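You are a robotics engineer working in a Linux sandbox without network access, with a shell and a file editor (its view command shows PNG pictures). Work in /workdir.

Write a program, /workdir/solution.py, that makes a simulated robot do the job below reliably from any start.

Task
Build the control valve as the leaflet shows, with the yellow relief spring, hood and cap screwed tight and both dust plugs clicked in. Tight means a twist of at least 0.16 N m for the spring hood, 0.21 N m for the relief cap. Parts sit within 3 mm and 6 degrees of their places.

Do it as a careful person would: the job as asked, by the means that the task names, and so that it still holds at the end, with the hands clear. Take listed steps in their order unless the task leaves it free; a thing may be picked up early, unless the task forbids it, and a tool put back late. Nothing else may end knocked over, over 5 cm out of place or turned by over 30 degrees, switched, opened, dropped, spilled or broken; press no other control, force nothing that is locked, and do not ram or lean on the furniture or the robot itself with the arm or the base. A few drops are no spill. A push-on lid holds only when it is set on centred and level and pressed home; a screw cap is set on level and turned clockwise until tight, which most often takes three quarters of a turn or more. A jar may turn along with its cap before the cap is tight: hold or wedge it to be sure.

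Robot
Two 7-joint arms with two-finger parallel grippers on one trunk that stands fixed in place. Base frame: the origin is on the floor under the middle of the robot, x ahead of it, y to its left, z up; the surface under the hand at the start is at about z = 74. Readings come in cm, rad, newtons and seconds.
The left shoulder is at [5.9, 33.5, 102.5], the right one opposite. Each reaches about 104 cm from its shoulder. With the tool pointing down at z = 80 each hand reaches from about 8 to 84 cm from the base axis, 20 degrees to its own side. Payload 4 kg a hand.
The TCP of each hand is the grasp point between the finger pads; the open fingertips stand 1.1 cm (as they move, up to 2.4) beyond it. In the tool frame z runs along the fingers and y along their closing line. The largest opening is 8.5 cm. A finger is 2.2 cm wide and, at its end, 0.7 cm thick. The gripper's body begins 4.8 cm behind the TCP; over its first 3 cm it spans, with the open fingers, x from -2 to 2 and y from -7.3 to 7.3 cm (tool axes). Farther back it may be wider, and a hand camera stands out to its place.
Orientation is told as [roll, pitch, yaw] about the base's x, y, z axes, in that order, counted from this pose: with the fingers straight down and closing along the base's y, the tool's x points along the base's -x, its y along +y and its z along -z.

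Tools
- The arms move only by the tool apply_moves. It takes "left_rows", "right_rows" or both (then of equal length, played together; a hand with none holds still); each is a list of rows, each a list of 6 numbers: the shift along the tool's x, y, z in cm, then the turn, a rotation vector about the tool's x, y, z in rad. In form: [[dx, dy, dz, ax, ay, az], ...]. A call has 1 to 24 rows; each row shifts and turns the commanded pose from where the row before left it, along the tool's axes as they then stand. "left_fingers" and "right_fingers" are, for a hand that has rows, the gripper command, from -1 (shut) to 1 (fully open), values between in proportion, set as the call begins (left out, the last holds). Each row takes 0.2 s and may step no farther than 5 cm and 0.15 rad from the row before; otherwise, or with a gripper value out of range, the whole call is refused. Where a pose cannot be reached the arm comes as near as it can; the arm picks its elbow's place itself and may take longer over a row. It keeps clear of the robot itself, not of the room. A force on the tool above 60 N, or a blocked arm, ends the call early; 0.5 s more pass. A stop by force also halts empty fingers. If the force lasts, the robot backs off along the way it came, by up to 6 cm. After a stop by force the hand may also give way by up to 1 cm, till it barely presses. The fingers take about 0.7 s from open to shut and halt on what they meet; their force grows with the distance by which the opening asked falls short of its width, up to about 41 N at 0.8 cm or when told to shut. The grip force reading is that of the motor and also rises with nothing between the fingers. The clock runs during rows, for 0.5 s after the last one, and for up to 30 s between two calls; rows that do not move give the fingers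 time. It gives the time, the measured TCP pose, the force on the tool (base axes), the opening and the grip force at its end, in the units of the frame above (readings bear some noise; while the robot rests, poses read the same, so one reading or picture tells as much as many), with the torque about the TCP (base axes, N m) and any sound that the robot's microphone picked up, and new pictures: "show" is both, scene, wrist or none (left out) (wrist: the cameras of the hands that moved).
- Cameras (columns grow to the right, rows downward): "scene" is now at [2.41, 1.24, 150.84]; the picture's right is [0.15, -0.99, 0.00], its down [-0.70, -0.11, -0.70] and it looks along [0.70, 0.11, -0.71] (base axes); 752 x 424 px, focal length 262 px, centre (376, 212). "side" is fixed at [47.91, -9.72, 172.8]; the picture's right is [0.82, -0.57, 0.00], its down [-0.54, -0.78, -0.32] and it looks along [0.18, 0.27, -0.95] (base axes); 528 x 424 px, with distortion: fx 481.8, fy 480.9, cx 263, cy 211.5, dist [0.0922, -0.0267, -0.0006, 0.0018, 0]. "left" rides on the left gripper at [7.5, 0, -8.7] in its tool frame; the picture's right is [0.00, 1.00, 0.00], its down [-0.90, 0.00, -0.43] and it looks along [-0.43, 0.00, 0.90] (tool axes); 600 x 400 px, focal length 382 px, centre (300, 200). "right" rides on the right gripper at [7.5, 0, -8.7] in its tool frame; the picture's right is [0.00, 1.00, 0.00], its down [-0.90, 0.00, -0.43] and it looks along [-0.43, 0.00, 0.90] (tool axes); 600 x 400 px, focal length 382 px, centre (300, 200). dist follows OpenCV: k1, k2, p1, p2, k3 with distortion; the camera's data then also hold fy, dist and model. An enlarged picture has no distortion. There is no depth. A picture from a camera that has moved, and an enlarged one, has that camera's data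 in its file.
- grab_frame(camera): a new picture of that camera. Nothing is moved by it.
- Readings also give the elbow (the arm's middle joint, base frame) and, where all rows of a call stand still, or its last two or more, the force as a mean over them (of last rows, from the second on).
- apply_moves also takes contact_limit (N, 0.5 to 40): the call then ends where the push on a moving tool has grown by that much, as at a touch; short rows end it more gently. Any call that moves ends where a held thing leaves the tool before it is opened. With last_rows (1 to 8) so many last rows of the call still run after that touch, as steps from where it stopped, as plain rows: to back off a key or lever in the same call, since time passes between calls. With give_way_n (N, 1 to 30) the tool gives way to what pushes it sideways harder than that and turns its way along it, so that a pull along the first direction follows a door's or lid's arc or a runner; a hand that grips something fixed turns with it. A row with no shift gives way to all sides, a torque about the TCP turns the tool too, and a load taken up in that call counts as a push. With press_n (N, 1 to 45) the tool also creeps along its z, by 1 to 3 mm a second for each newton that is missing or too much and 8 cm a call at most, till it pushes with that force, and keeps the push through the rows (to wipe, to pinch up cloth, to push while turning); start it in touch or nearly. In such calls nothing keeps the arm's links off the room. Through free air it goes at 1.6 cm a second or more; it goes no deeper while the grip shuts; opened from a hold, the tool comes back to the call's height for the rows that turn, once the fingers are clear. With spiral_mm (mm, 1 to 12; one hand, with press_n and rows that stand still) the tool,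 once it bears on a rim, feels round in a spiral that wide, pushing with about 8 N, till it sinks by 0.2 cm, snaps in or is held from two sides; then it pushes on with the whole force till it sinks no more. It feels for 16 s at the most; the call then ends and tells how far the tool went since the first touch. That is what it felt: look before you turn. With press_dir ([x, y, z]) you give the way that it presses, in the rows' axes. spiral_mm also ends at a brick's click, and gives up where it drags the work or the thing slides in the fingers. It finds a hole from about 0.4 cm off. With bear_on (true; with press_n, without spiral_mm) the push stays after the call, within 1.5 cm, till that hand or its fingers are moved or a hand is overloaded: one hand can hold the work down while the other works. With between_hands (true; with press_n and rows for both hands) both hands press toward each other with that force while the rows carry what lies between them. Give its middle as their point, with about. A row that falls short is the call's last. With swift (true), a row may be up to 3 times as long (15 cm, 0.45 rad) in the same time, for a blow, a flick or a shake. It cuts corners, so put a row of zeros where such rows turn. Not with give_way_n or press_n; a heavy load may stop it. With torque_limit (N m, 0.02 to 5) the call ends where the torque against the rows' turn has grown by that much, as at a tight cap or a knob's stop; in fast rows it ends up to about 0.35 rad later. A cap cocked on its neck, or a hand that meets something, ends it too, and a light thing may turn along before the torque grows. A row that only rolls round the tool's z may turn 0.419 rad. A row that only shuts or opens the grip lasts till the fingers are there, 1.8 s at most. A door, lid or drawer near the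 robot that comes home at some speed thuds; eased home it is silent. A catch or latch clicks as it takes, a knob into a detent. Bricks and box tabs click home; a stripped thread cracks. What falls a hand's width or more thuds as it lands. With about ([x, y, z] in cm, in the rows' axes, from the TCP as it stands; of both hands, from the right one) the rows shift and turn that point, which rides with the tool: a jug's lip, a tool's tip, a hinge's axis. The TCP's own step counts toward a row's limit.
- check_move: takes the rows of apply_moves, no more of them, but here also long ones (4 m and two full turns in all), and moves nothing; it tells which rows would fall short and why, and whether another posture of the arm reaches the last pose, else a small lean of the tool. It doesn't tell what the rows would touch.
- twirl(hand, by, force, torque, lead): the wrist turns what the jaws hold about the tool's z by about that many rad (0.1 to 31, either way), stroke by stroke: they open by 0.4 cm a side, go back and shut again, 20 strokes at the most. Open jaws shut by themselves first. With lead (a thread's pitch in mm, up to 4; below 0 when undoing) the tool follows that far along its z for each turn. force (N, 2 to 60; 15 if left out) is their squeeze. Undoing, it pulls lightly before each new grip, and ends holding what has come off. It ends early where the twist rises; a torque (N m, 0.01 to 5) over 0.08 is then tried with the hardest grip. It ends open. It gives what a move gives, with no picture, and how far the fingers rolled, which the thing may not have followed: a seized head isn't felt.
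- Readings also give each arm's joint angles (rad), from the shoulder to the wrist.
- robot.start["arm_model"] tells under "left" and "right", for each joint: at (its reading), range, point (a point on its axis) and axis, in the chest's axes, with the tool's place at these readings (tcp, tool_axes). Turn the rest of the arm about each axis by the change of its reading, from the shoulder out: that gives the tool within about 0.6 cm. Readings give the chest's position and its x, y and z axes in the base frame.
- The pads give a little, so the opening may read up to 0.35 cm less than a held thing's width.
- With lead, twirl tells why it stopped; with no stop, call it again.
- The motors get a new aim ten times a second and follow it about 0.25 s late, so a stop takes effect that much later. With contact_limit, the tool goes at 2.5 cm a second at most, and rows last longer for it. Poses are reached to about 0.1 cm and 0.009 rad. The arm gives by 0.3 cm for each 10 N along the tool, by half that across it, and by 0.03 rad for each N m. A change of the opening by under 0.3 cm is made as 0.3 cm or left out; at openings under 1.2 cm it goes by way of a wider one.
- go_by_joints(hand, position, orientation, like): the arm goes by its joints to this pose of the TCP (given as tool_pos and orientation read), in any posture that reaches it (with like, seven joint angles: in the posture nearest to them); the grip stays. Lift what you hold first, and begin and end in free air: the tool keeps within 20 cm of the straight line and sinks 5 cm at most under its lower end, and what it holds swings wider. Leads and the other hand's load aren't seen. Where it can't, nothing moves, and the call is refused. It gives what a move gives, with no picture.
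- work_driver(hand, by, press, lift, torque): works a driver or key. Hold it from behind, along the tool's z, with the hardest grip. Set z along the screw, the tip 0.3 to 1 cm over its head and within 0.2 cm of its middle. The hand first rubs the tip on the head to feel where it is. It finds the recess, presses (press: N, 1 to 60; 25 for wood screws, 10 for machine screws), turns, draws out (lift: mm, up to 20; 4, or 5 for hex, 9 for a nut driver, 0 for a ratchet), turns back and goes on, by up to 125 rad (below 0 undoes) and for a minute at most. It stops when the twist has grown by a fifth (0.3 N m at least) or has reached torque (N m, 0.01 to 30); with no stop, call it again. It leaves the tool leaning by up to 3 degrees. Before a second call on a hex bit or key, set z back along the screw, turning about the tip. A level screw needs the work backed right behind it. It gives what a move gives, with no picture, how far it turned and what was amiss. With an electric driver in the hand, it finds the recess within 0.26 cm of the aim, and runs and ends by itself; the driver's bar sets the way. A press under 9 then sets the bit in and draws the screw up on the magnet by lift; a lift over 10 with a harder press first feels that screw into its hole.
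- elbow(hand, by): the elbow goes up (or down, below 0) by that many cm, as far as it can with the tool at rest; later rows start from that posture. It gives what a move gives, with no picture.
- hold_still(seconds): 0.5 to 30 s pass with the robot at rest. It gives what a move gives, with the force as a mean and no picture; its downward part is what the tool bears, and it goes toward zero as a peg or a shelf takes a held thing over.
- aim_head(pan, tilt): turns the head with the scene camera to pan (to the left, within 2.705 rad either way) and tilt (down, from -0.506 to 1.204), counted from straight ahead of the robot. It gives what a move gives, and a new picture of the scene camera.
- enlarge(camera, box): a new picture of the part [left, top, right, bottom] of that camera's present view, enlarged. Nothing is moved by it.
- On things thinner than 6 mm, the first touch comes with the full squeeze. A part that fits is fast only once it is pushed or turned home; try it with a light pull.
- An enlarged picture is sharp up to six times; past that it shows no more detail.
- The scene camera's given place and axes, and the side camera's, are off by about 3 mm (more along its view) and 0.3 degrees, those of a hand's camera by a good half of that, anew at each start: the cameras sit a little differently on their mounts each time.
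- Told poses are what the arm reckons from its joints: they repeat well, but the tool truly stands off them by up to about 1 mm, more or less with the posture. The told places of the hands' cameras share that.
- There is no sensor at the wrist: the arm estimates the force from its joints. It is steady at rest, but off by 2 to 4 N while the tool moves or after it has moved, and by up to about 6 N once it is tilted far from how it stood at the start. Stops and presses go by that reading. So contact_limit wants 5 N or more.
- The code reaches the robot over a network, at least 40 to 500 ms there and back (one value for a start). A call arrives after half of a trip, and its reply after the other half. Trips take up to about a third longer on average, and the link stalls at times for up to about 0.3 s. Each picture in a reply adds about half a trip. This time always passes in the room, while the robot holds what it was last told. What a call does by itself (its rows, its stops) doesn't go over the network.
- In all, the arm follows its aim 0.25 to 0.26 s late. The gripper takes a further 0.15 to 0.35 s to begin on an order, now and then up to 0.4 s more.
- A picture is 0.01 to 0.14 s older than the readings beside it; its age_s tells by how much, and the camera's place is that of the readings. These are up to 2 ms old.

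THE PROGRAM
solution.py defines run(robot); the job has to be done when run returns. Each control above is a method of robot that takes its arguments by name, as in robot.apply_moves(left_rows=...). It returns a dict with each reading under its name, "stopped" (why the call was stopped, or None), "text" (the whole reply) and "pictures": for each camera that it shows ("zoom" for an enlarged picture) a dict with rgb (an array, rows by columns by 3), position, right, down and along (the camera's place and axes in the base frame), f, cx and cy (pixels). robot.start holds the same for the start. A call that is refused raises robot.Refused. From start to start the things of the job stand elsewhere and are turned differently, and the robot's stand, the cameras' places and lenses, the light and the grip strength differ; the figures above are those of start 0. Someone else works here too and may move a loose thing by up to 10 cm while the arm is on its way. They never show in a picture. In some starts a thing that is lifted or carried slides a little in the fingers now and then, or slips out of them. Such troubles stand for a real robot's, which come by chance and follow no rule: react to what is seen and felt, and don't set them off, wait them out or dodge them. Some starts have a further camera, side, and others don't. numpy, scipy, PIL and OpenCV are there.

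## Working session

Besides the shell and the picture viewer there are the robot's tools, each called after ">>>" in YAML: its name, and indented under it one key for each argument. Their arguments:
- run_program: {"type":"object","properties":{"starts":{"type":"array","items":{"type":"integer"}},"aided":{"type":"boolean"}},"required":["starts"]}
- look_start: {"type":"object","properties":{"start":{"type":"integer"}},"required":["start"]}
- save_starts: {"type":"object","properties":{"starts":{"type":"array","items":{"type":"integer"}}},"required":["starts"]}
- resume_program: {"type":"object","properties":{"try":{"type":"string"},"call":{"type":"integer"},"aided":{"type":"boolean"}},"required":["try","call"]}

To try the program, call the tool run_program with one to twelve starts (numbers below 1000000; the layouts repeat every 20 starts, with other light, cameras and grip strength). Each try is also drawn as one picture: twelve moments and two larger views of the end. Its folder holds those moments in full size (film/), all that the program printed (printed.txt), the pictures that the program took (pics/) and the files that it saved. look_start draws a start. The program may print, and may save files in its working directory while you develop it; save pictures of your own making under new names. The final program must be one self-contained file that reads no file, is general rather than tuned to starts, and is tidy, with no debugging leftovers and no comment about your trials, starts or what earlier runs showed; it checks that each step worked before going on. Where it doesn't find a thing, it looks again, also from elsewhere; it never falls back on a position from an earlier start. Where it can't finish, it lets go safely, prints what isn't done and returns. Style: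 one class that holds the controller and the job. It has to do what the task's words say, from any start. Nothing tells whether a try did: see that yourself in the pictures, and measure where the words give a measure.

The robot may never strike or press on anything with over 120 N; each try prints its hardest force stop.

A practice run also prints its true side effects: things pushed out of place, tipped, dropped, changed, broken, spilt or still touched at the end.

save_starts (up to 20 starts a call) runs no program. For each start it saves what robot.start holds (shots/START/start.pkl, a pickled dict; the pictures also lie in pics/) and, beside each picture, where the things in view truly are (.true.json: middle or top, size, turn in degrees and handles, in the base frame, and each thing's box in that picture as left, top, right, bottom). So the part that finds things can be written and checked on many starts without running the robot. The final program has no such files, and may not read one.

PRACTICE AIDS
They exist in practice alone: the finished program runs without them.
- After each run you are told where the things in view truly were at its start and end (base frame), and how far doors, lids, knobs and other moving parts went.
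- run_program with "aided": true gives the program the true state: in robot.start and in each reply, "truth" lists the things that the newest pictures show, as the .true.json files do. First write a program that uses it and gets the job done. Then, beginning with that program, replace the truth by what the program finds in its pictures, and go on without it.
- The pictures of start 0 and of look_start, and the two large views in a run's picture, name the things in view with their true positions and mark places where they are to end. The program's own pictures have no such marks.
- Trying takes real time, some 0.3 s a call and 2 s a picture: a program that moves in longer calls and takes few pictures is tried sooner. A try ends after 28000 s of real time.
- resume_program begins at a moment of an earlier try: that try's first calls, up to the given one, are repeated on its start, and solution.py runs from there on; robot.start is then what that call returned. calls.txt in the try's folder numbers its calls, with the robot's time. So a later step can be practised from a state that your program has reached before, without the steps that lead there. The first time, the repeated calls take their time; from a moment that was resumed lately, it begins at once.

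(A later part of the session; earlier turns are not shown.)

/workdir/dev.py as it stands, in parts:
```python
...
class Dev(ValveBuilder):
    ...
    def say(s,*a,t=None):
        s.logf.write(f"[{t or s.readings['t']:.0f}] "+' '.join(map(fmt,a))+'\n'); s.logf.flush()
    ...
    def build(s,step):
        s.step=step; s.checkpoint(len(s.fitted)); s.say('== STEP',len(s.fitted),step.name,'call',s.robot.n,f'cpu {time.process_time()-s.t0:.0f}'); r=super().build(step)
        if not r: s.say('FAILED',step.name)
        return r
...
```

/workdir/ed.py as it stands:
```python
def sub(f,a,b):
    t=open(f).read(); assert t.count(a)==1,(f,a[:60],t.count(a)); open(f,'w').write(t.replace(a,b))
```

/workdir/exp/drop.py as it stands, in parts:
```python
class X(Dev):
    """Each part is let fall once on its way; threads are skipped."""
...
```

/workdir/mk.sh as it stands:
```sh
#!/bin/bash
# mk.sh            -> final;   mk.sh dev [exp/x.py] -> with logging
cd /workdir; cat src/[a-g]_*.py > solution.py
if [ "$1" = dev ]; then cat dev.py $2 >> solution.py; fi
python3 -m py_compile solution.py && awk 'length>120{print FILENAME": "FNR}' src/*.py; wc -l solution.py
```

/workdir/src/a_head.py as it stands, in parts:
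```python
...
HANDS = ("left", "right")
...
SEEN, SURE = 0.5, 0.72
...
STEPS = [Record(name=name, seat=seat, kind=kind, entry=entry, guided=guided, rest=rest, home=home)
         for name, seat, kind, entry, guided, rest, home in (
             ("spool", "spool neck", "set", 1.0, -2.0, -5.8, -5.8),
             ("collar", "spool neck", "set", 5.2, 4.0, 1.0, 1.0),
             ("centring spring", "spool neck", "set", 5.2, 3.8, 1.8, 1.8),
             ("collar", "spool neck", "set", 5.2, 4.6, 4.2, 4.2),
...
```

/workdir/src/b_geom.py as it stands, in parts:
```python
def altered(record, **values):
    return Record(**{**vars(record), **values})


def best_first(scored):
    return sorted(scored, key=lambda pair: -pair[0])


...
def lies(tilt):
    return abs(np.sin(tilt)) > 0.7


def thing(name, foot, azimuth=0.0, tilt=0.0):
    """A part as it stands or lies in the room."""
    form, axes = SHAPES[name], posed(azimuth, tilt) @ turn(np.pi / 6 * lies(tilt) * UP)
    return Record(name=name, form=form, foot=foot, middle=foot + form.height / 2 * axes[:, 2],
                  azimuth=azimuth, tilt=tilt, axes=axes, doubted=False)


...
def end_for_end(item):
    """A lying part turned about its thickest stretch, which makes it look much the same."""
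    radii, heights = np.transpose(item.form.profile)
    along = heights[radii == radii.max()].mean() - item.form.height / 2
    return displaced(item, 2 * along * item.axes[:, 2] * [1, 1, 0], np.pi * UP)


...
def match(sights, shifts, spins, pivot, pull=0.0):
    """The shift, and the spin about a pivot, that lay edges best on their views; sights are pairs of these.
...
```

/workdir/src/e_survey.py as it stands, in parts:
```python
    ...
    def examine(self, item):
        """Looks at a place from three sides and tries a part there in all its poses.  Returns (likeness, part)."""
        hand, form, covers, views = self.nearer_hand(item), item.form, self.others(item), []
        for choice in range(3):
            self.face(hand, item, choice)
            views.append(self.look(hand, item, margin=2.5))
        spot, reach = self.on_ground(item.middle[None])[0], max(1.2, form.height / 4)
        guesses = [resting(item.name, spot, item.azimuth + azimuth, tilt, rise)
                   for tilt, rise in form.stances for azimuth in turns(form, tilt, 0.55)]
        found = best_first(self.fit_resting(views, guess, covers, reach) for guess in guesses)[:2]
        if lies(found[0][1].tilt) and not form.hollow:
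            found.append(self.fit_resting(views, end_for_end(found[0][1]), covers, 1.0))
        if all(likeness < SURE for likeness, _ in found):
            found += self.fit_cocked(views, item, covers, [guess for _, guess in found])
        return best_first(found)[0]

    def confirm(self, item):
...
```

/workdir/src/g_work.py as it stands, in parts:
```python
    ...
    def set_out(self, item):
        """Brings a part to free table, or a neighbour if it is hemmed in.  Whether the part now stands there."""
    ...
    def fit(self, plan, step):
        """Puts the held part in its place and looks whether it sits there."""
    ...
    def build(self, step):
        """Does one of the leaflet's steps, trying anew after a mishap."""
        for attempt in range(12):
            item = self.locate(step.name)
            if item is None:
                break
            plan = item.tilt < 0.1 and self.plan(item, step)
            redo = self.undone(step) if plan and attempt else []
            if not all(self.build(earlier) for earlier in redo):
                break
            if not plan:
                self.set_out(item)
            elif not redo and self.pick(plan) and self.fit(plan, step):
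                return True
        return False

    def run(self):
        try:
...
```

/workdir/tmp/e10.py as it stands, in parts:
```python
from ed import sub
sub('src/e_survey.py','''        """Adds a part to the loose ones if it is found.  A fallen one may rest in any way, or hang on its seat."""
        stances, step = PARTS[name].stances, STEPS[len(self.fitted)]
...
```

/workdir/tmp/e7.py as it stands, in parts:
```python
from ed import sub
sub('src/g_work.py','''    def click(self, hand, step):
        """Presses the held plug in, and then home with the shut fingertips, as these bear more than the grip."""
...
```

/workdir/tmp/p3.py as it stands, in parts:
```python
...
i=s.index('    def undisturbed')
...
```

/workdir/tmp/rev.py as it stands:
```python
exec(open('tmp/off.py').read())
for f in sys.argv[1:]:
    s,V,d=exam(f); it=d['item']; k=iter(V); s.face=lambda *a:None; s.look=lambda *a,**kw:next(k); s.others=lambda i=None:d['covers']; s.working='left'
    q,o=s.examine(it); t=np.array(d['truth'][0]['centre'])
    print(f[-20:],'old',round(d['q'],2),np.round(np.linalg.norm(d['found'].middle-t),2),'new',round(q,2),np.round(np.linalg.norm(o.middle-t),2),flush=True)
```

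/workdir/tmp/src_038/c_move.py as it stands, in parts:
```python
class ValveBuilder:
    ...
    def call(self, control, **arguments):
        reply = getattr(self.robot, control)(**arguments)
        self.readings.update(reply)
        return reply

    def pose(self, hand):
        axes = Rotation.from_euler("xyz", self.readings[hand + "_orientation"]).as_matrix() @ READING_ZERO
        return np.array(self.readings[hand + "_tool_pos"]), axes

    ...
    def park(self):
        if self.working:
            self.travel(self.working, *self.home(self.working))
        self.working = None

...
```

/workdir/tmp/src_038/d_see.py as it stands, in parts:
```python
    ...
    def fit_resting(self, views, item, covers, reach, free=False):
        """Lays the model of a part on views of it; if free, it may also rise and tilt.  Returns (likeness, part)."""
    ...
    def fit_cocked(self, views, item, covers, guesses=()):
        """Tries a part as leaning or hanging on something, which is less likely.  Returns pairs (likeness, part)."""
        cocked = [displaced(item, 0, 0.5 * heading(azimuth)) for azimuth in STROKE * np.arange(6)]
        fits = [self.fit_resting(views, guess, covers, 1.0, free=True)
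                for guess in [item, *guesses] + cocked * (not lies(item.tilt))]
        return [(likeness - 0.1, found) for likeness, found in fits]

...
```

```bash
cd /workdir && PYTHONPATH=. python3 - <<'E'
from ed import sub
sub('src/e_survey.py','''for guess in guesses)[:2]
        if lies(found[0][1].tilt) and not form.hollow:
            found.append(self.fit_resting(views, end_for_end(found[0][1]), covers, 1.0))
        if all(likeness < SURE for likeness, _ in found):
            found += self.fit_cocked(views, item, covers, [guess for _, guess in found])
''','''for guess in guesses)
        if found[0][0] < SURE:
            found = best_first(found + self.fit_cocked(views, item, covers, [guess for _, guess in found[:2]]))
        if lies(found[0][1].tilt) and not form.hollow:
            rival = end_for_end(found[0][1])
            found += [self.fit_resting(views, rival, covers, 1.0), *self.fit_cocked(views, rival, covers)]
''')
E
(python3 tmp/rev.py runs/044_start64/ex{077,128,131,135,179}.pkl $(awk 'NR%6==1' tmp/list.txt) & python3 tmp/rev.py $(awk 'NR%6==3||NR%6==5' tmp/list.txt); wait)
```

```text
44_start60/ex400.pkl old 0.81 0.11 new 0.81 0.11
44_start64/ex077.pkl old 0.43 2.03 new 0.46 2.39
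44_start62/ex080.pkl old 0.6 4.27 new 0.71 0.24
44_start62/ex251.pkl old 0.7 0.11 new 0.7 0.11
44_start62/ex266.pkl old 0.7 0.14 new 0.7 0.14
44_start64/ex128.pkl old 0.69 4.19 new 0.81 0.11
44_start62/ex463.pkl old 0.9 0.09 new 0.9 0.09
44_start62/ex525.pkl old 0.83 0.19 new 0.83 0.19
44_start66/ex312.pkl old 0.87 0.09 new 0.87 0.09
44_start69/ex077.pkl old 0.84 0.11 new 0.84 0.11
44_start64/ex131.pkl old 0.72 4.2 new 0.8 0.09
44_start69/ex373.pkl old 0.57 0.09 new 0.57 0.09
44_start69/ex382.pkl old 0.65 0.06 new 0.65 0.06
44_start73/ex298.pkl old 0.69 0.09 new 0.69 0.09
44_start73/ex602.pkl old 0.87 0.03 new 0.87 0.03
44_start64/ex135.pkl old 0.53 4.24 new 0.61 0.4
44_start75/ex332.pkl old 0.74 0.19 new 0.74 0.19
44_start75/ex339.pkl old 0.76 0.07 new 0.76 0.07
44_start75/ex528.pkl old 0.91 0.17 new 0.91 0.17
44_start75/ex578.pkl old 0.52 0.57 new 0.52 0.57
44_start64/ex179.pkl old 0.53 4.29 new 0.62 0.39
44_start60/ex290.pkl old 0.77 0.19 new 0.77 0.19
44_start62/ex096.pkl old 0.67 0.19 new 0.67 0.19
44_start62/ex300.pkl old 0.73 0.08 new 0.73 0.08
44_start66/ex074.pkl old 0.84 0.12 new 0.84 0.12
44_start69/ex111.pkl old 0.81 0.16 new 0.81 0.16
44_start73/ex280.pkl old 0.71 0.13 new 0.71 0.13
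44_start75/ex077.pkl old 0.81 0.26 new 0.81 0.26
44_start75/ex388.pkl old 0.73 0.18 new 0.73 0.18
44_start75/ex638.pkl old 0.85 0.15 new 0.85 0.15
```

```bash
cd /workdir && cat >> dev.py <<'E'
_undone=ValveBuilder.undone
def undone(s,step):
    r=_undone(s,step); s.say(' UNDONE?',[x.name for x in r]); return r
Dev.undone=undone
E
cat > exp/res3.py <<'E'
def run(robot):
    s=X(robot,'/workdir/runs/044_start73/cp_4.pkl'); s.todo=[STEPS[4]]; s.surveys=0
    s.say('RESULT',s.build(STEPS[4])); s.park(); s.say('END',len(s.fitted))
E
./mk.sh dev "exp/drop.py exp/res3.py"; sed -n 594,598p runs/044_start73/calls.txt
```

```text
1698 solution.py
594 961.1 s apply_moves
595 963.0 s apply_moves
596 963.2 s enlarge
597 965.9 s apply_moves
598 966.0 s enlarge
```

>>> resume_program:
  try: "044_start73"
  call: 596
  aided: true

```text
start 73: the program ran to its end; ended at 1065 s after 52 calls; force stops 0; side effects: none; picture: runs/045_start73/film.png
truly, at the start (base frame, cm): valve spool middle [79.3, 28.7, 80.0], turned -55.0 degrees; spring collar middle [73.6, 24.7, 76.8], turned -55.0 degrees; centring spring middle [76.1, 33.2, 77.6], turned -55.0 degrees; spring collar middle [70.4, 29.2, 76.8], turned -55.0 degrees; relief poppet middle [60.2, -8.0, 76.1], turned -7.0 degrees; yellow relief spring middle [65.9, -28.7, 77.9], turned -102.0 degrees; copper washer middle [61.3, -16.5, 77.3], turned -102.0 degrees; spring hood middle [72.2, 37.3, 79.3], turned -55.0 degrees; relief cap middle [60.2, -21.9, 78.2], turned -102.0 degrees; red dust plug middle [67.2, 33.7, 77.3], turned -55.0 degrees; blue dust plug middle [59.0, -27.3, 77.3], turned -102.0 degrees; green relief spring middle [67.0, -23.4, 77.9], turned -102.0 degrees; relief parts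 board middle [63.3, -22.6, 75.9], turned -102.0 degrees
truly, at the end (base frame, cm): valve spool middle [71.0, 8.2, 81.1], turned -79.0 degrees; spring collar middle [71.0, 8.2, 86.0], turned -13.0 degrees; centring spring middle [71.0, 8.2, 84.4], turned -23.0 degrees; spring collar middle [71.0, 8.2, 82.8], turned -102.0 degrees; relief poppet middle [60.2, -8.0, 76.1], turned -7.0 degrees; yellow relief spring middle [65.9, -28.7, 77.9], turned -102.0 degrees; copper washer middle [61.3, -16.5, 77.3], turned -102.0 degrees; spring hood middle [71.0, 8.2, 84.9], turned -105.0 degrees; relief cap middle [60.2, -21.9, 78.2], turned -102.0 degrees; red dust plug middle [67.2, 33.7, 77.3], turned -55.0 degrees; blue dust plug middle [59.0, -27.3, 77.3], turned -102.0 degrees; green relief spring middle [67.0, -23.4, 77.9], turned -102.0 degrees; relief parts board middle [63.3, -22.6, 75.9], turned -102.0 degrees; spool parts board middle [73.1, 31.0, 75.8], turned -55.0 degrees
```

```bash
cd /workdir && grep -v "   body\|boards\|POSTURE\|   rest\|   held" $(ls -d runs/*_start73 | tail -1)/log.txt | cut -c1-170 | tail -60
```

```text
[963] == STEP 4 hood call 0 cpu 0
[966]  pick <hood [72.25,37.41,76.44] a0 t0> left cost 0.42 pitch 0.33 w 3.70  from <hood [72.25,37.41,76.44] a0 t0> to <hood [70.99,8.24,82.04] a-22 t0>
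[979]  picked True 3.67 [-0.09,0.81,-0.02,1.37,-0.03,0.63,0.1]
[990] DROP hood 1.16 (((71.20 8.60 85.30) 3))
[998]  sighted v6 hood False D ((0.21 1.09) (0.32 0.59) (0.33 1.02)) (0.90 0.06) <hood [71.09,8.5,82.31] a57 t3> E[0.06,0.41,0.96] t3
[1007]    exam v7 <hood [71.15,8.54,82.21] a66 t3> 0.79 E[0.02,-0.05,0.19] t3 0:0.50 90:0.28 180:0.50 F:0.89 6s
[1007]  UNDONE? ()
[1007]  pick <hood [71.15,8.54,82.21] a66 t3> right cost 1.10 pitch 0.50 w 3.70  from <hood [71.2,8.66,82.21] a60 t0> to <hood [70.99,8.24,82.04] a30 t0>
[1031]  picked True 3.64 [0.16,1.08,-0.83,0.94,0.58,0.89,0.3]
[1059]    press 10 [-0.12,-0.1,-0.17] tip 3.59
[1059]  lowered hood True [-0.0,-0.12,0.41] [-0.6,11.1,5.9]
[1061] RESULT True
[1065] END 5
```

```bash
cd /workdir && awk '$2>1040 && $2<1058' runs/044_start73/calls.txt | tr '\n' ';'; N=$(awk '$2>1049 && $4=="enlarge"{print $1; exit}' runs/044_start73/calls.txt); echo N=$N
cat > exp/res3.py <<'E'
def run(robot):
    s=X(robot,'/workdir/runs/044_start73/cp_4.pkl'); s.todo=[]; s.surveys=0; s.call('hold_still',seconds=.5); s.working='right'
    for h in HANDS: s.aim[h]=s.pose(h)
    s.loose=[i for i in s.loose if i.name!='hood']+[altered(thing('hood',np.array([56.14,5.11,73.98])),doubted=True)]
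    pick=s.pick; first=[1]
    s.pick=lambda p: not(first and first.pop()) and pick(p)
    s.say('RESULT',s.build(STEPS[4])); s.park(); s.say('END',len(s.fitted))
E
./mk.sh dev "exp/drop.py exp/res3.py"
```

```text
640 1040.6 s apply_moves;641 1040.7 s enlarge;642 1041.7 s apply_moves;643 1045.7 s apply_moves;644 1047.1 s apply_moves;645 1050.0 s apply_moves;646 1050.1 s enlarge;647 1052.0 s apply_moves;648 1052.1 s enlarge;649 1054.5 s apply_moves;650 1054.6 s enlarge;N=646
1702 solution.py
```

>>> resume_program:
  try: "044_start73"
  call: 646
  aided: true

```text
start 73: the program crashed; ended at 1051 s after 1 calls; force stops 0; side effects: none; picture: runs/046_start73/film.png
truly, at the start (base frame, cm): valve spool middle [79.3, 28.7, 80.0], turned -55.0 degrees; spring collar middle [73.6, 24.7, 76.8], turned -55.0 degrees; centring spring middle [76.1, 33.2, 77.6], turned -55.0 degrees; spring collar middle [70.4, 29.2, 76.8], turned -55.0 degrees; relief poppet middle [60.2, -8.0, 76.1], turned -7.0 degrees; yellow relief spring middle [65.9, -28.7, 77.9], turned -102.0 degrees; copper washer middle [61.3, -16.5, 77.3], turned -102.0 degrees; spring hood middle [72.2, 37.3, 79.3], turned -55.0 degrees; relief cap middle [60.2, -21.9, 78.2], turned -102.0 degrees; red dust plug middle [67.2, 33.7, 77.3], turned -55.0 degrees; blue dust plug middle [59.0, -27.3, 77.3], turned -102.0 degrees; green relief spring middle [67.0, -23.4, 77.9], turned -102.0 degrees; relief parts board middle [63.3, -22.6, 75.9], turned -102.0 degrees
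truly, at the end (base frame, cm): valve spool middle [71.0, 8.2, 81.1], turned -79.0 degrees; spring collar middle [88.5, -15.3, 75.1], turned -58.0 degrees; centring spring middle [70.9, 8.1, 84.4], turned -37.0 degrees; spring collar middle [71.0, 8.2, 82.8], turned -102.0 degrees; relief poppet middle [60.2, -8.0, 76.1], turned -7.0 degrees; yellow relief spring middle [65.9, -28.7, 77.9], turned -102.0 degrees; copper washer middle [61.3, -16.5, 77.3], turned -102.0 degrees; spring hood middle [56.1, 5.1, 76.9], turned -80.0 degrees; relief cap middle [60.2, -21.9, 78.2], turned -102.0 degrees; red dust plug middle [67.2, 33.7, 77.3], turned -55.0 degrees; blue dust plug middle [59.0, -27.3, 77.3], turned -102.0 degrees; relief parts board middle [63.3, -22.6, 75.9], turned -102.0 degrees; green relief spring middle [67.0, -23.4, 77.9], turned -102.0 degrees; spool parts board middle [73.1, 31.0, 75.8], turned -55.0 degrees
Traceback (most recent call last):
  File "solution.py", line 1702, in run
    s.say('RESULT',s.build(STEPS[4])); s.park(); s.say('END',len(s.fitted))
                   ~~~~~~~^^^^^^^^^^
  File "solution.py", line 1641, in build
    s.step=step; s.checkpoint(len(s.fitted)); s.say('== STEP',len(s.fitted),step.name,'call',s.robot.n,f'cpu {time.process_time()-s.t0:.0f}'); r=super().build(step)
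                 ~~~~~~~~~~~~^^^^^^^^^^^^^^^
  File "solution.py", line 1558, in checkpoint
    pickle.dump({'rd':{k:v for k,v in s.readings.items() if k not in('pictures','truth')}}|{k:v for k,v in s.__dict__.items() if k not in('robot','logf','readings','n','t0','lastv','ex','first_views')},open(f'cp_{tag}.pkl','wb'))
    ~~~~~~~~~~~^^^^^^^^^^^^^^^^^^^^^^^^^^^^^^^^^^^^^^^^^^^^^^^^^^^^^^^^^^^^^^^^^^^^^^^^^^^^^^^^^^^^^^^^^^^^^^^^^^^^^^^^^^^^^^^^^^^^^^^^^^^^^^^^^^^^^^^^^^^^^^^^^^^^^^^^^^^^^^^^^^^^^^^^^^^^^^^^^^^^^^^^^^^^^^^^^^^^^^^^^^^^^^^^^^^^^^
AttributeError: Can't get local object 'run.<locals>.<lambda>'
```

```bash
cd /workdir && grep -v "   body\|boards\|POSTURE\|   rest\|   held" $(ls -d runs/*_start73 | tail -1)/log.txt | cut -c1-170 | tail -70
```

```text
[1050]   TRUTH MOVED spring hood [72.3,37.3,79.3] -> [56.1,5.1,76.9] tilt 0
```

```bash
cd /workdir && sed -i 's/^def run(robot):/X.checkpoint=lambda s,t:None\ndef run(robot):/' exp/res3.py && ./mk.sh dev "exp/drop.py exp/res3.py"
```

```text
1703 solution.py
```

>>> resume_program:
  try: "044_start73"
  call: 646
  aided: true

```text
start 73: the program ran to its end; ended at 1501 s after 294 calls; force stops 0; side effects: none; picture: runs/047_start73/film.png
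truly, at the start (base frame, cm): valve spool middle [79.3, 28.7, 80.0], turned -55.0 degrees; spring collar middle [73.6, 24.7, 76.8], turned -55.0 degrees; centring spring middle [76.1, 33.2, 77.6], turned -55.0 degrees; spring collar middle [70.4, 29.2, 76.8], turned -55.0 degrees; relief poppet middle [60.2, -8.0, 76.1], turned -7.0 degrees; yellow relief spring middle [65.9, -28.7, 77.9], turned -102.0 degrees; copper washer middle [61.3, -16.5, 77.3], turned -102.0 degrees; spring hood middle [72.2, 37.3, 79.3], turned -55.0 degrees; relief cap middle [60.2, -21.9, 78.2], turned -102.0 degrees; red dust plug middle [67.2, 33.7, 77.3], turned -55.0 degrees; blue dust plug middle [59.0, -27.3, 77.3], turned -102.0 degrees; green relief spring middle [67.0, -23.4, 77.9], turned -102.0 degrees; relief parts board middle [63.3, -22.6, 75.9], turned -102.0 degrees
truly, at the end (base frame, cm): valve spool middle [71.0, 8.2, 81.1], turned -79.0 degrees; spring collar middle [71.0, 8.2, 86.0], turned -55.0 degrees; centring spring middle [70.9, 8.2, 84.4], turned -37.0 degrees; spring collar middle [71.0, 8.2, 82.8], turned -102.0 degrees; relief poppet middle [60.2, -8.0, 76.1], turned -7.0 degrees; yellow relief spring middle [65.9, -28.7, 77.9], turned -102.0 degrees; copper washer middle [61.3, -16.5, 77.3], turned -102.0 degrees; spring hood middle [71.0, 8.2, 84.9], turned -70.0 degrees; relief cap middle [60.2, -21.9, 78.2], turned -102.0 degrees; red dust plug middle [67.2, 33.7, 77.3], turned -55.0 degrees; blue dust plug middle [59.0, -27.3, 77.3], turned -102.0 degrees; green relief spring middle [67.0, -23.4, 77.9], turned -102.0 degrees; relief parts board middle [63.3, -22.6, 75.9], turned -102.0 degrees; spool parts board middle [73.1, 31.0, 75.8],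 turned -55.0 degrees
```

```bash
cd /workdir && grep -v "   body\|boards\|POSTURE\|   rest\|   held" $(ls -d runs/*_start73 | tail -1)/log.txt | cut -c1-170 | tail -70
```

```text
[1050]   TRUTH MOVED spring hood [72.3,37.3,79.3] -> [56.1,5.1,76.9] tilt 0
[1051] == STEP 4 hood call 1 cpu 0
[1057]    exam v1 <hood [56.12,5.13,73.96] a0 t0> 0.88 E[-0.03,-0.01,0.04] t0 0:0.88 90:0.27 180:0.66 3s
[1067]    exam v5 <hood [56.11,5.1,73.97] a0 t0> 0.89 E[-0.01,0.01,0.03] t0 0:0.89 90:0.28 180:0.66 3s
[1081]  sighted v11 collar False  ((0.10 0.18) (0.10 0.13) (0.10 0.18)) () <collar [70.99,8.24,85.64] a-22 t0> E[-0.01,-0.04,-0.04] t180
[1081]  UNDONE? (collar)
[1081] == STEP 3 collar call 24 cpu 8
[1092]    exam v12 <collar [70.46,7.98,82.7] a-5 t90> 0.31 E[0.26,0.14,0.1] t0 0:0.00 90:0.31 F:0.34 3s
[1092] SURVEY collar
[1150]   find hood <hood [56.11,5.1,73.97] a0 t0> E[-0.01,-0.0,0.03] t0 ((0.55 0.51)) 2s
[1150]   find red plug <red plug [67.16,33.77,76.44] a0 t0> E[0.04,-0.07,-0.09] t0 ((0.72 0.11)) 1s
[1150]   find blue plug <blue plug [58.96,-27.2,76.44] a0 t0> E[0.04,-0.1,-0.09] t0 ((0.80 0.12)) 1s
[1150]   find washer <washer [61.46,-16.45,77.24] a0 t0> E[-0.16,-0.05,-0.09] t0 ((0.69 0.19)) 1s
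[1150]   find yellow spring <yellow spring [65.96,-28.7,76.44] a0 t0> E[-0.06,0.0,-0.0] t0 ((0.53 0.15)) 0s
[1150]   find green spring <green spring [66.96,-23.2,76.44] a0 t0> E[0.04,-0.2,-0.0] t0 ((0.58 0.08)) 0s
[1150]   find cap <cap [60.21,-21.95,76.44] a48 t0> E[-0.01,0.05,-0.09] t0 ((0.46 0.36)) 2s
[1150]   find poppet <poppet [60.22,-7.93,73.87] a0 t0> E[-0.02,-0.07,0.13] t0 ((0.28 0.22)) 1s
[1173]    exam v39 <collar [88.18,-15.48,75.04] a32 t90> 0.90 E[-0.03,-0.02,0.06] t90 0:0.44 90:0.90 1s
[1173]   find collar <collar [88.18,-15.48,75.04] a32 t90> E[-0.03,-0.02,0.06] t90 ((0.27 0.05) (0.45 0.13)) 4s
[1180]    exam v42 <collar [88.2,-15.48,75.01] a32 t90> 0.87 E[-0.05,-0.02,0.09] t90 0:0.44 90:0.87 1s
[1180]  pick <collar [88.2,-15.48,75.01] a32 t90> left cost 86.89 pitch -0.52 w 2.20 ROUGH45 from <collar [88.88,-15.06,75.01] a32 t-90> to <collar [56.39,19.01,75.19] a-
[1200]  picked True 0.81 [0.8,1.42,0.5,0.7,0.67,0.22,-1.34]
[1200]  SET DOWN collar
[1212]     ! stopped in row 18 (left hand): the force on the tool changed by as much as was asked; the 
[1233]    exam v46 <collar [55.86,18.65,75.06] a38 t90> 0.91 E[0.05,-0.09,0.04] t90 0:0.27 90:0.91 1s
[1233]  pick <collar [55.86,18.65,75.06] a38 t90> left cost 24.14 pitch -0.52 w 2.30  from <collar [56.49,19.15,75.06] a38 t-90> to <collar [56.0,19.06,74.04] a22 t0>
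[1251]  picked True 2.24 [1.54,1.37,1.09,1.97,-0.1,0.22,-1.59]
[1251]  SET DOWN collar
[1263]     ! stopped in row 11 (left hand): the force on the tool changed by as much as was asked; the 
[1273]    exam v51 <collar [56.01,19.1,73.85] a23 t0> 0.95 E[-0.01,0.0,0.15] t0 0:0.95 90:0.35 1s
[1277]  sighted v55 centring spring True  ((1.01 -0.14)) ()  E[-0.04,-0.16,0.01] t0
[1277]  UNDONE? ()
[1277]  pick <collar [56.01,19.1,73.85] a23 t0> left cost 8.01 pitch 0.25 w 2.30  from <collar [56.01,19.1,73.85] a-15 t0> to <collar [70.99,8.24,85.64] a-22 t0>
[1288]     ! stopped in row 9 (left hand): the force on the tool changed by as much as was asked; the c
[1292]  picked True 2.27 [0.34,0.69,0.1,1.87,-0.18,0.34,0.16]
[1293]     ! stopped in row 5 (left hand): the held thing left the tool heard: thud
[1304]  sighted v59 collar False D ((0.00 0.22) (0.00 0.22) (0.00 0.07)) (0.45 0.39) <collar [70.99,8.24,85.64] a-15 t0> E[0.02,-0.03,-3.24] t0
[1314]    exam v60 <collar [70.99,8.26,83.57] a105 t22> 0.34 E[0.12,-0.17,-1.14] t0 0:0.00 90:0.22 F:0.44 3s
[1314] SURVEY collar
[1371]   find hood <hood [56.12,5.14,73.97] a0 t0> E[-0.02,-0.04,0.03] t0 ((0.50 0.43)) 3s
[1371]   find red plug <red plug [67.16,33.77,76.44] a0 t0> E[0.04,-0.07,-0.09] t0 ((0.73 0.11)) 1s
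[1371]   find blue plug <blue plug [58.96,-27.2,76.44] a0 t0> E[0.04,-0.1,-0.09] t0 ((0.81 0.12)) 1s
[1371]   find washer <washer [61.46,-16.45,77.24] a0 t0> E[-0.16,-0.05,-0.09] t0 ((0.70 0.20)) 1s
[1371]   find yellow spring <yellow spring [65.96,-28.7,76.44] a0 t0> E[-0.06,0.0,-0.0] t0 ((0.53 0.12)) 1s
[1371]   find green spring <green spring [66.96,-23.2,76.44] a0 t0> E[0.04,-0.2,-0.0] t0 ((0.61 0.09)) 0s
[1371]   find cap <cap [60.21,-21.95,76.44] a48 t0> E[-0.01,0.05,-0.09] t0 ((0.46 0.36)) 2s
[1371]   find poppet <poppet [60.22,-7.93,73.87] a0 t0> E[-0.02,-0.07,0.13] t0 ((0.31 0.23)) 1s
[1395]    exam v87 <collar [55.06,16.93,73.87] a0 t0> 0.96 E[0.05,-0.01,0.13] t180 0:0.96 90:0.40 1s
[1395]   find collar <collar [55.06,16.93,73.87] a0 t0> E[0.05,-0.01,0.13] t180 ((0.65 0.08) (0.36 0.19)) 4s
[1402]    exam v90 <collar [55.06,16.91,73.85] a0 t0> 0.96 E[0.04,0.01,0.15] t180 0:0.96 90:0.36 1s
[1407]  sighted v93 centring spring True  ((1.00 -0.13)) ()  E[-0.04,-0.16,0.01] t0
[1407]  UNDONE? ()
[1407]  pick <collar [55.06,16.91,73.85] a0 t0> left cost 8.01 pitch 0.25 w 2.30  from <collar [55.06,16.91,73.85] a-15 t0> to <collar [70.99,8.24,85.64] a-22 t0>
[1419]     ! stopped in row 9 (left hand): the force on the tool changed by as much as was asked; the c
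[1422]  picked True 2.27 [0.39,0.69,0.09,1.87,-0.13,0.34,0.06]
[1431]  lowered collar True [-0.03,-0.03,4.12] [-0.4,0.0,-2.3]
[1435]  sighted v96 collar True  ((1.07 -0.05)) ()  E[0.04,-0.03,-0.04] t180
[1445]    exam v97 <hood [56.1,5.14,73.99] a0 t0> 0.88 E[0.02,-0.04,0.01] t0 0:0.88 90:0.24 180:0.67 3s
[1453]  sighted v101 collar True  ((1.08 -0.06)) ()  E[0.04,-0.03,-0.04] t180
[1453]  UNDONE? ()
[1453]  pick <hood [56.1,5.14,73.99] a0 t0> left cost 0.42 pitch 0.33 w 3.70  from <hood [56.1,5.14,73.99] a-30 t0> to <hood [70.98,8.24,82.04] a-22 t0>
[1467]  picked True 3.64 [0.49,0.69,-0.01,1.75,-0.03,0.38,0.06]
[1496]    press 10 [-0.04,0.0,-0.04] tip 3.69
[1496]  lowered hood True [0.15,-0.07,0.5] [13.2,-2.2,0.8]
[1497] RESULT True
[1501] END 5
```

```bash
cd /workdir
python3 - <<'E'
import glob,re
picks=0; runs=0; hit=0
for f in sorted(glob.glob('runs/0[2-4]*_start*/log.txt')):
    L=open(f).read().split('\n'); t0=None; name=None; n=0; k=0; stage=''
    for i,l in enumerate(L):
        m=re.match(r'\[(\d+)\]',l)
        if not m: continue
        t=int(m[1])
        if ' pick <' in l: name=re.search(r'<([a-z ]+)',l)[1]; tp=t; t0=None; stage='lift'
        if 'picked True' in l: t0=t; k+=1; stage='carry'
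        if 'SET DOWN' in l: stage='setdown'
        if '   body' in l and stage=='carry': stage='after look'
        if 'lowered' in l: stage='lowered'
        if 'left the tool' in l:
            n+=1; print(f[5:-8],name,stage,t0 and t-t0,re.search(r'row \d+',l)[0] if 'row' in l else '', 'thud' in l)
    picks+=k; runs+=k>8; hit+=n>0
print(picks,runs,hit)
E
```

```text
021_start11 yellow spring  carry 4 row 15 True
021_start7 blue plug  lift None row 4 False
021_start7 blue plug  lift None row 1 False
021_start9 collar  carry 2 row 5 False
023_start3 blue plug  after look 24 row 2 False
023_start4 red plug  after look 25 row 2 False
023_start4 blue plug  after look 25 row 2 False
023_start5 red plug  after look 26 row 2 False
023_start7 blue plug  after look 22 row 2 False
023_start9 red plug  after look 25 row 2 False
023_start9 blue plug  after look 24 row 2 False
024_start5 red plug  after look 29 row 2 False
024_start7 red plug  after look 27 row 2 False
025_start18 collar  setdown 6 row 4 False
025_start19 washer  after look 17 row 2 False
026_start1 washer  lift None row 1 False
026_start1 washer  carry 1 row 4 False
026_start1 washer  setdown 6 row 6 False
026_start2 washer  setdown 5 row 4 True
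027_start14 spool  lift None row 5 False
027_start19 blue plug  lowered 23 row 3 False
028_start13 red plug  lowered 25 row 2 False
028_start13 blue plug  lowered 24 row 3 False
028_start14 red plug  lowered 25 row 2 False
028_start14 blue plug  lowered 21 row 1 False
028_start17 blue plug  lowered 22 row 3 False
028_start18 blue plug  lowered 24 row 3 False
028_start3 blue plug  lowered 21 row 3 False
031_start25 collar  lift None row 5 False
031_start26 poppet  carry 2 row 8 True
031_start26 washer  setdown 2 row 6 False
032_start42 poppet  setdown 2 row 4 False
032_start49 spool  lowered 36 row 12 False
032_start49 cap  carry 2 row 7 True
032_start49 cap  setdown 8 row 6 False
033_start0 spool  lift None row 5 False
033_start0 spool  lift None row 1 False
033_start2 poppet  setdown 5 row 20 True
033_start7 poppet  setdown 8 row 6 True
033_start9 poppet  lift None row 5 False
037_start7 blue plug  lift None row 5 False
044_start62 spool  carry 1 row 3 False
044_start62 poppet  setdown 8 row 15 True
044_start64 collar  carry 2 row 4 False
044_start64 cap  lift None row 5 False
044_start64 blue plug  setdown 1 row 6 True
044_start69 spool  setdown 3 row 14 True
044_start69 poppet  carry 2 row 5 True
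044_start69 cap  lift None row 5 False
044_start69 cap  lift None row 5 False
044_start73 yellow spring  setdown 2 row 8 True
044_start75 poppet  carry 2 row 6 False
044_start75 washer  after look 19 row 2 False
047_start73 collar  carry 1 row 5 True
1024 61 36
```

```bash
cd /workdir && PYTHONPATH=. python3 - <<'E'
from ed import sub
sub('src/g_work.py','''            redo = self.undone(step) if plan and attempt else []
            if not all(self.build(earlier) for earlier in redo):
                break
            if not plan:
                self.set_out(item)
            elif not redo and self.pick(plan) and self.fit(plan, step):
''','''            if not plan:
                self.set_out(item)
            elif attempt and (redo := self.undone(step)):
                if not all(self.build(earlier) for earlier in redo):
                    break
            elif self.pick(plan) and self.fit(plan, step):
''')
E
./mk.sh; diff tmp/final_038.py solution.py; cp solution.py tmp/final_048.py; rm -rf tmp/src_048; cp -r src tmp/src_048; grep -nE "truth|open\(|pickle|print\(" solution.py
```

```text
1530 solution.py
93c93
<     "washer": part(*tube(1.53, 1.18, 0.3), colour="copper", take=-0.3, width=3.06, rises=(0.8, 0.0), tilts=()),
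---
>     "washer": part(*tube(1.53, 1.18, 0.3), colour="copper", take=-0.3, width=3.06, rises=(0.8, 0.0)),
201a202,208
> def end_for_end(item):
>     """A lying part turned about its thickest stretch, which makes it look much the same."""
>     radii, heights = np.transpose(item.form.profile)
>     along = heights[radii == radii.max()].mean() - item.form.height / 2
>     return displaced(item, 2 * along * item.axes[:, 2] * [1, 1, 0], np.pi * UP)
> 
> 
1017c1024,1027
<             found += self.fit_cocked(views, item, covers, [guess for _, guess in found[:2]])
---
>             found = best_first(found + self.fit_cocked(views, item, covers, [guess for _, guess in found[:2]]))
>         if lies(found[0][1].tilt) and not form.hollow:
>             rival = end_for_end(found[0][1])
>             found += [self.fit_resting(views, rival, covers, 1.0), *self.fit_cocked(views, rival, covers)]
1474a1485,1496
>     def undone(self, step):
>         """Looks whether a mishap has unseated the uppermost part under a step's own.  Returns the steps to redo."""
>         done, seat = STEPS[:len(self.fitted)], self.seat(step.seat)
>         under = [(earlier.home, index) for index, earlier in enumerate(done) if earlier.seat == step.seat]
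>         if not under or any(np.hypot(*(item.middle - seat)[:2]) < 4 for item in self.loose):
>             return []
>         index = max(under)[1]
>         if self.inspect(self.nearer_hand(self.fitted[index]), done[index], self.fitted[index]):
>             return []
>         self.fitted, self.loose = self.fitted[:index], self.loose + self.fitted[index:]
>         return done[index:]
> 
1477c1499
<         for _ in range(12):
---
>         for attempt in range(12):
1483a1506,1508
>             elif attempt and (redo := self.undone(step)):
>                 if not all(self.build(earlier) for earlier in redo):
>                     break
1521:            print("The robot refused a move:", refusal)
1526:        print("Not fitted: " + ", ".join(left) if left else "The valve is built.")
```

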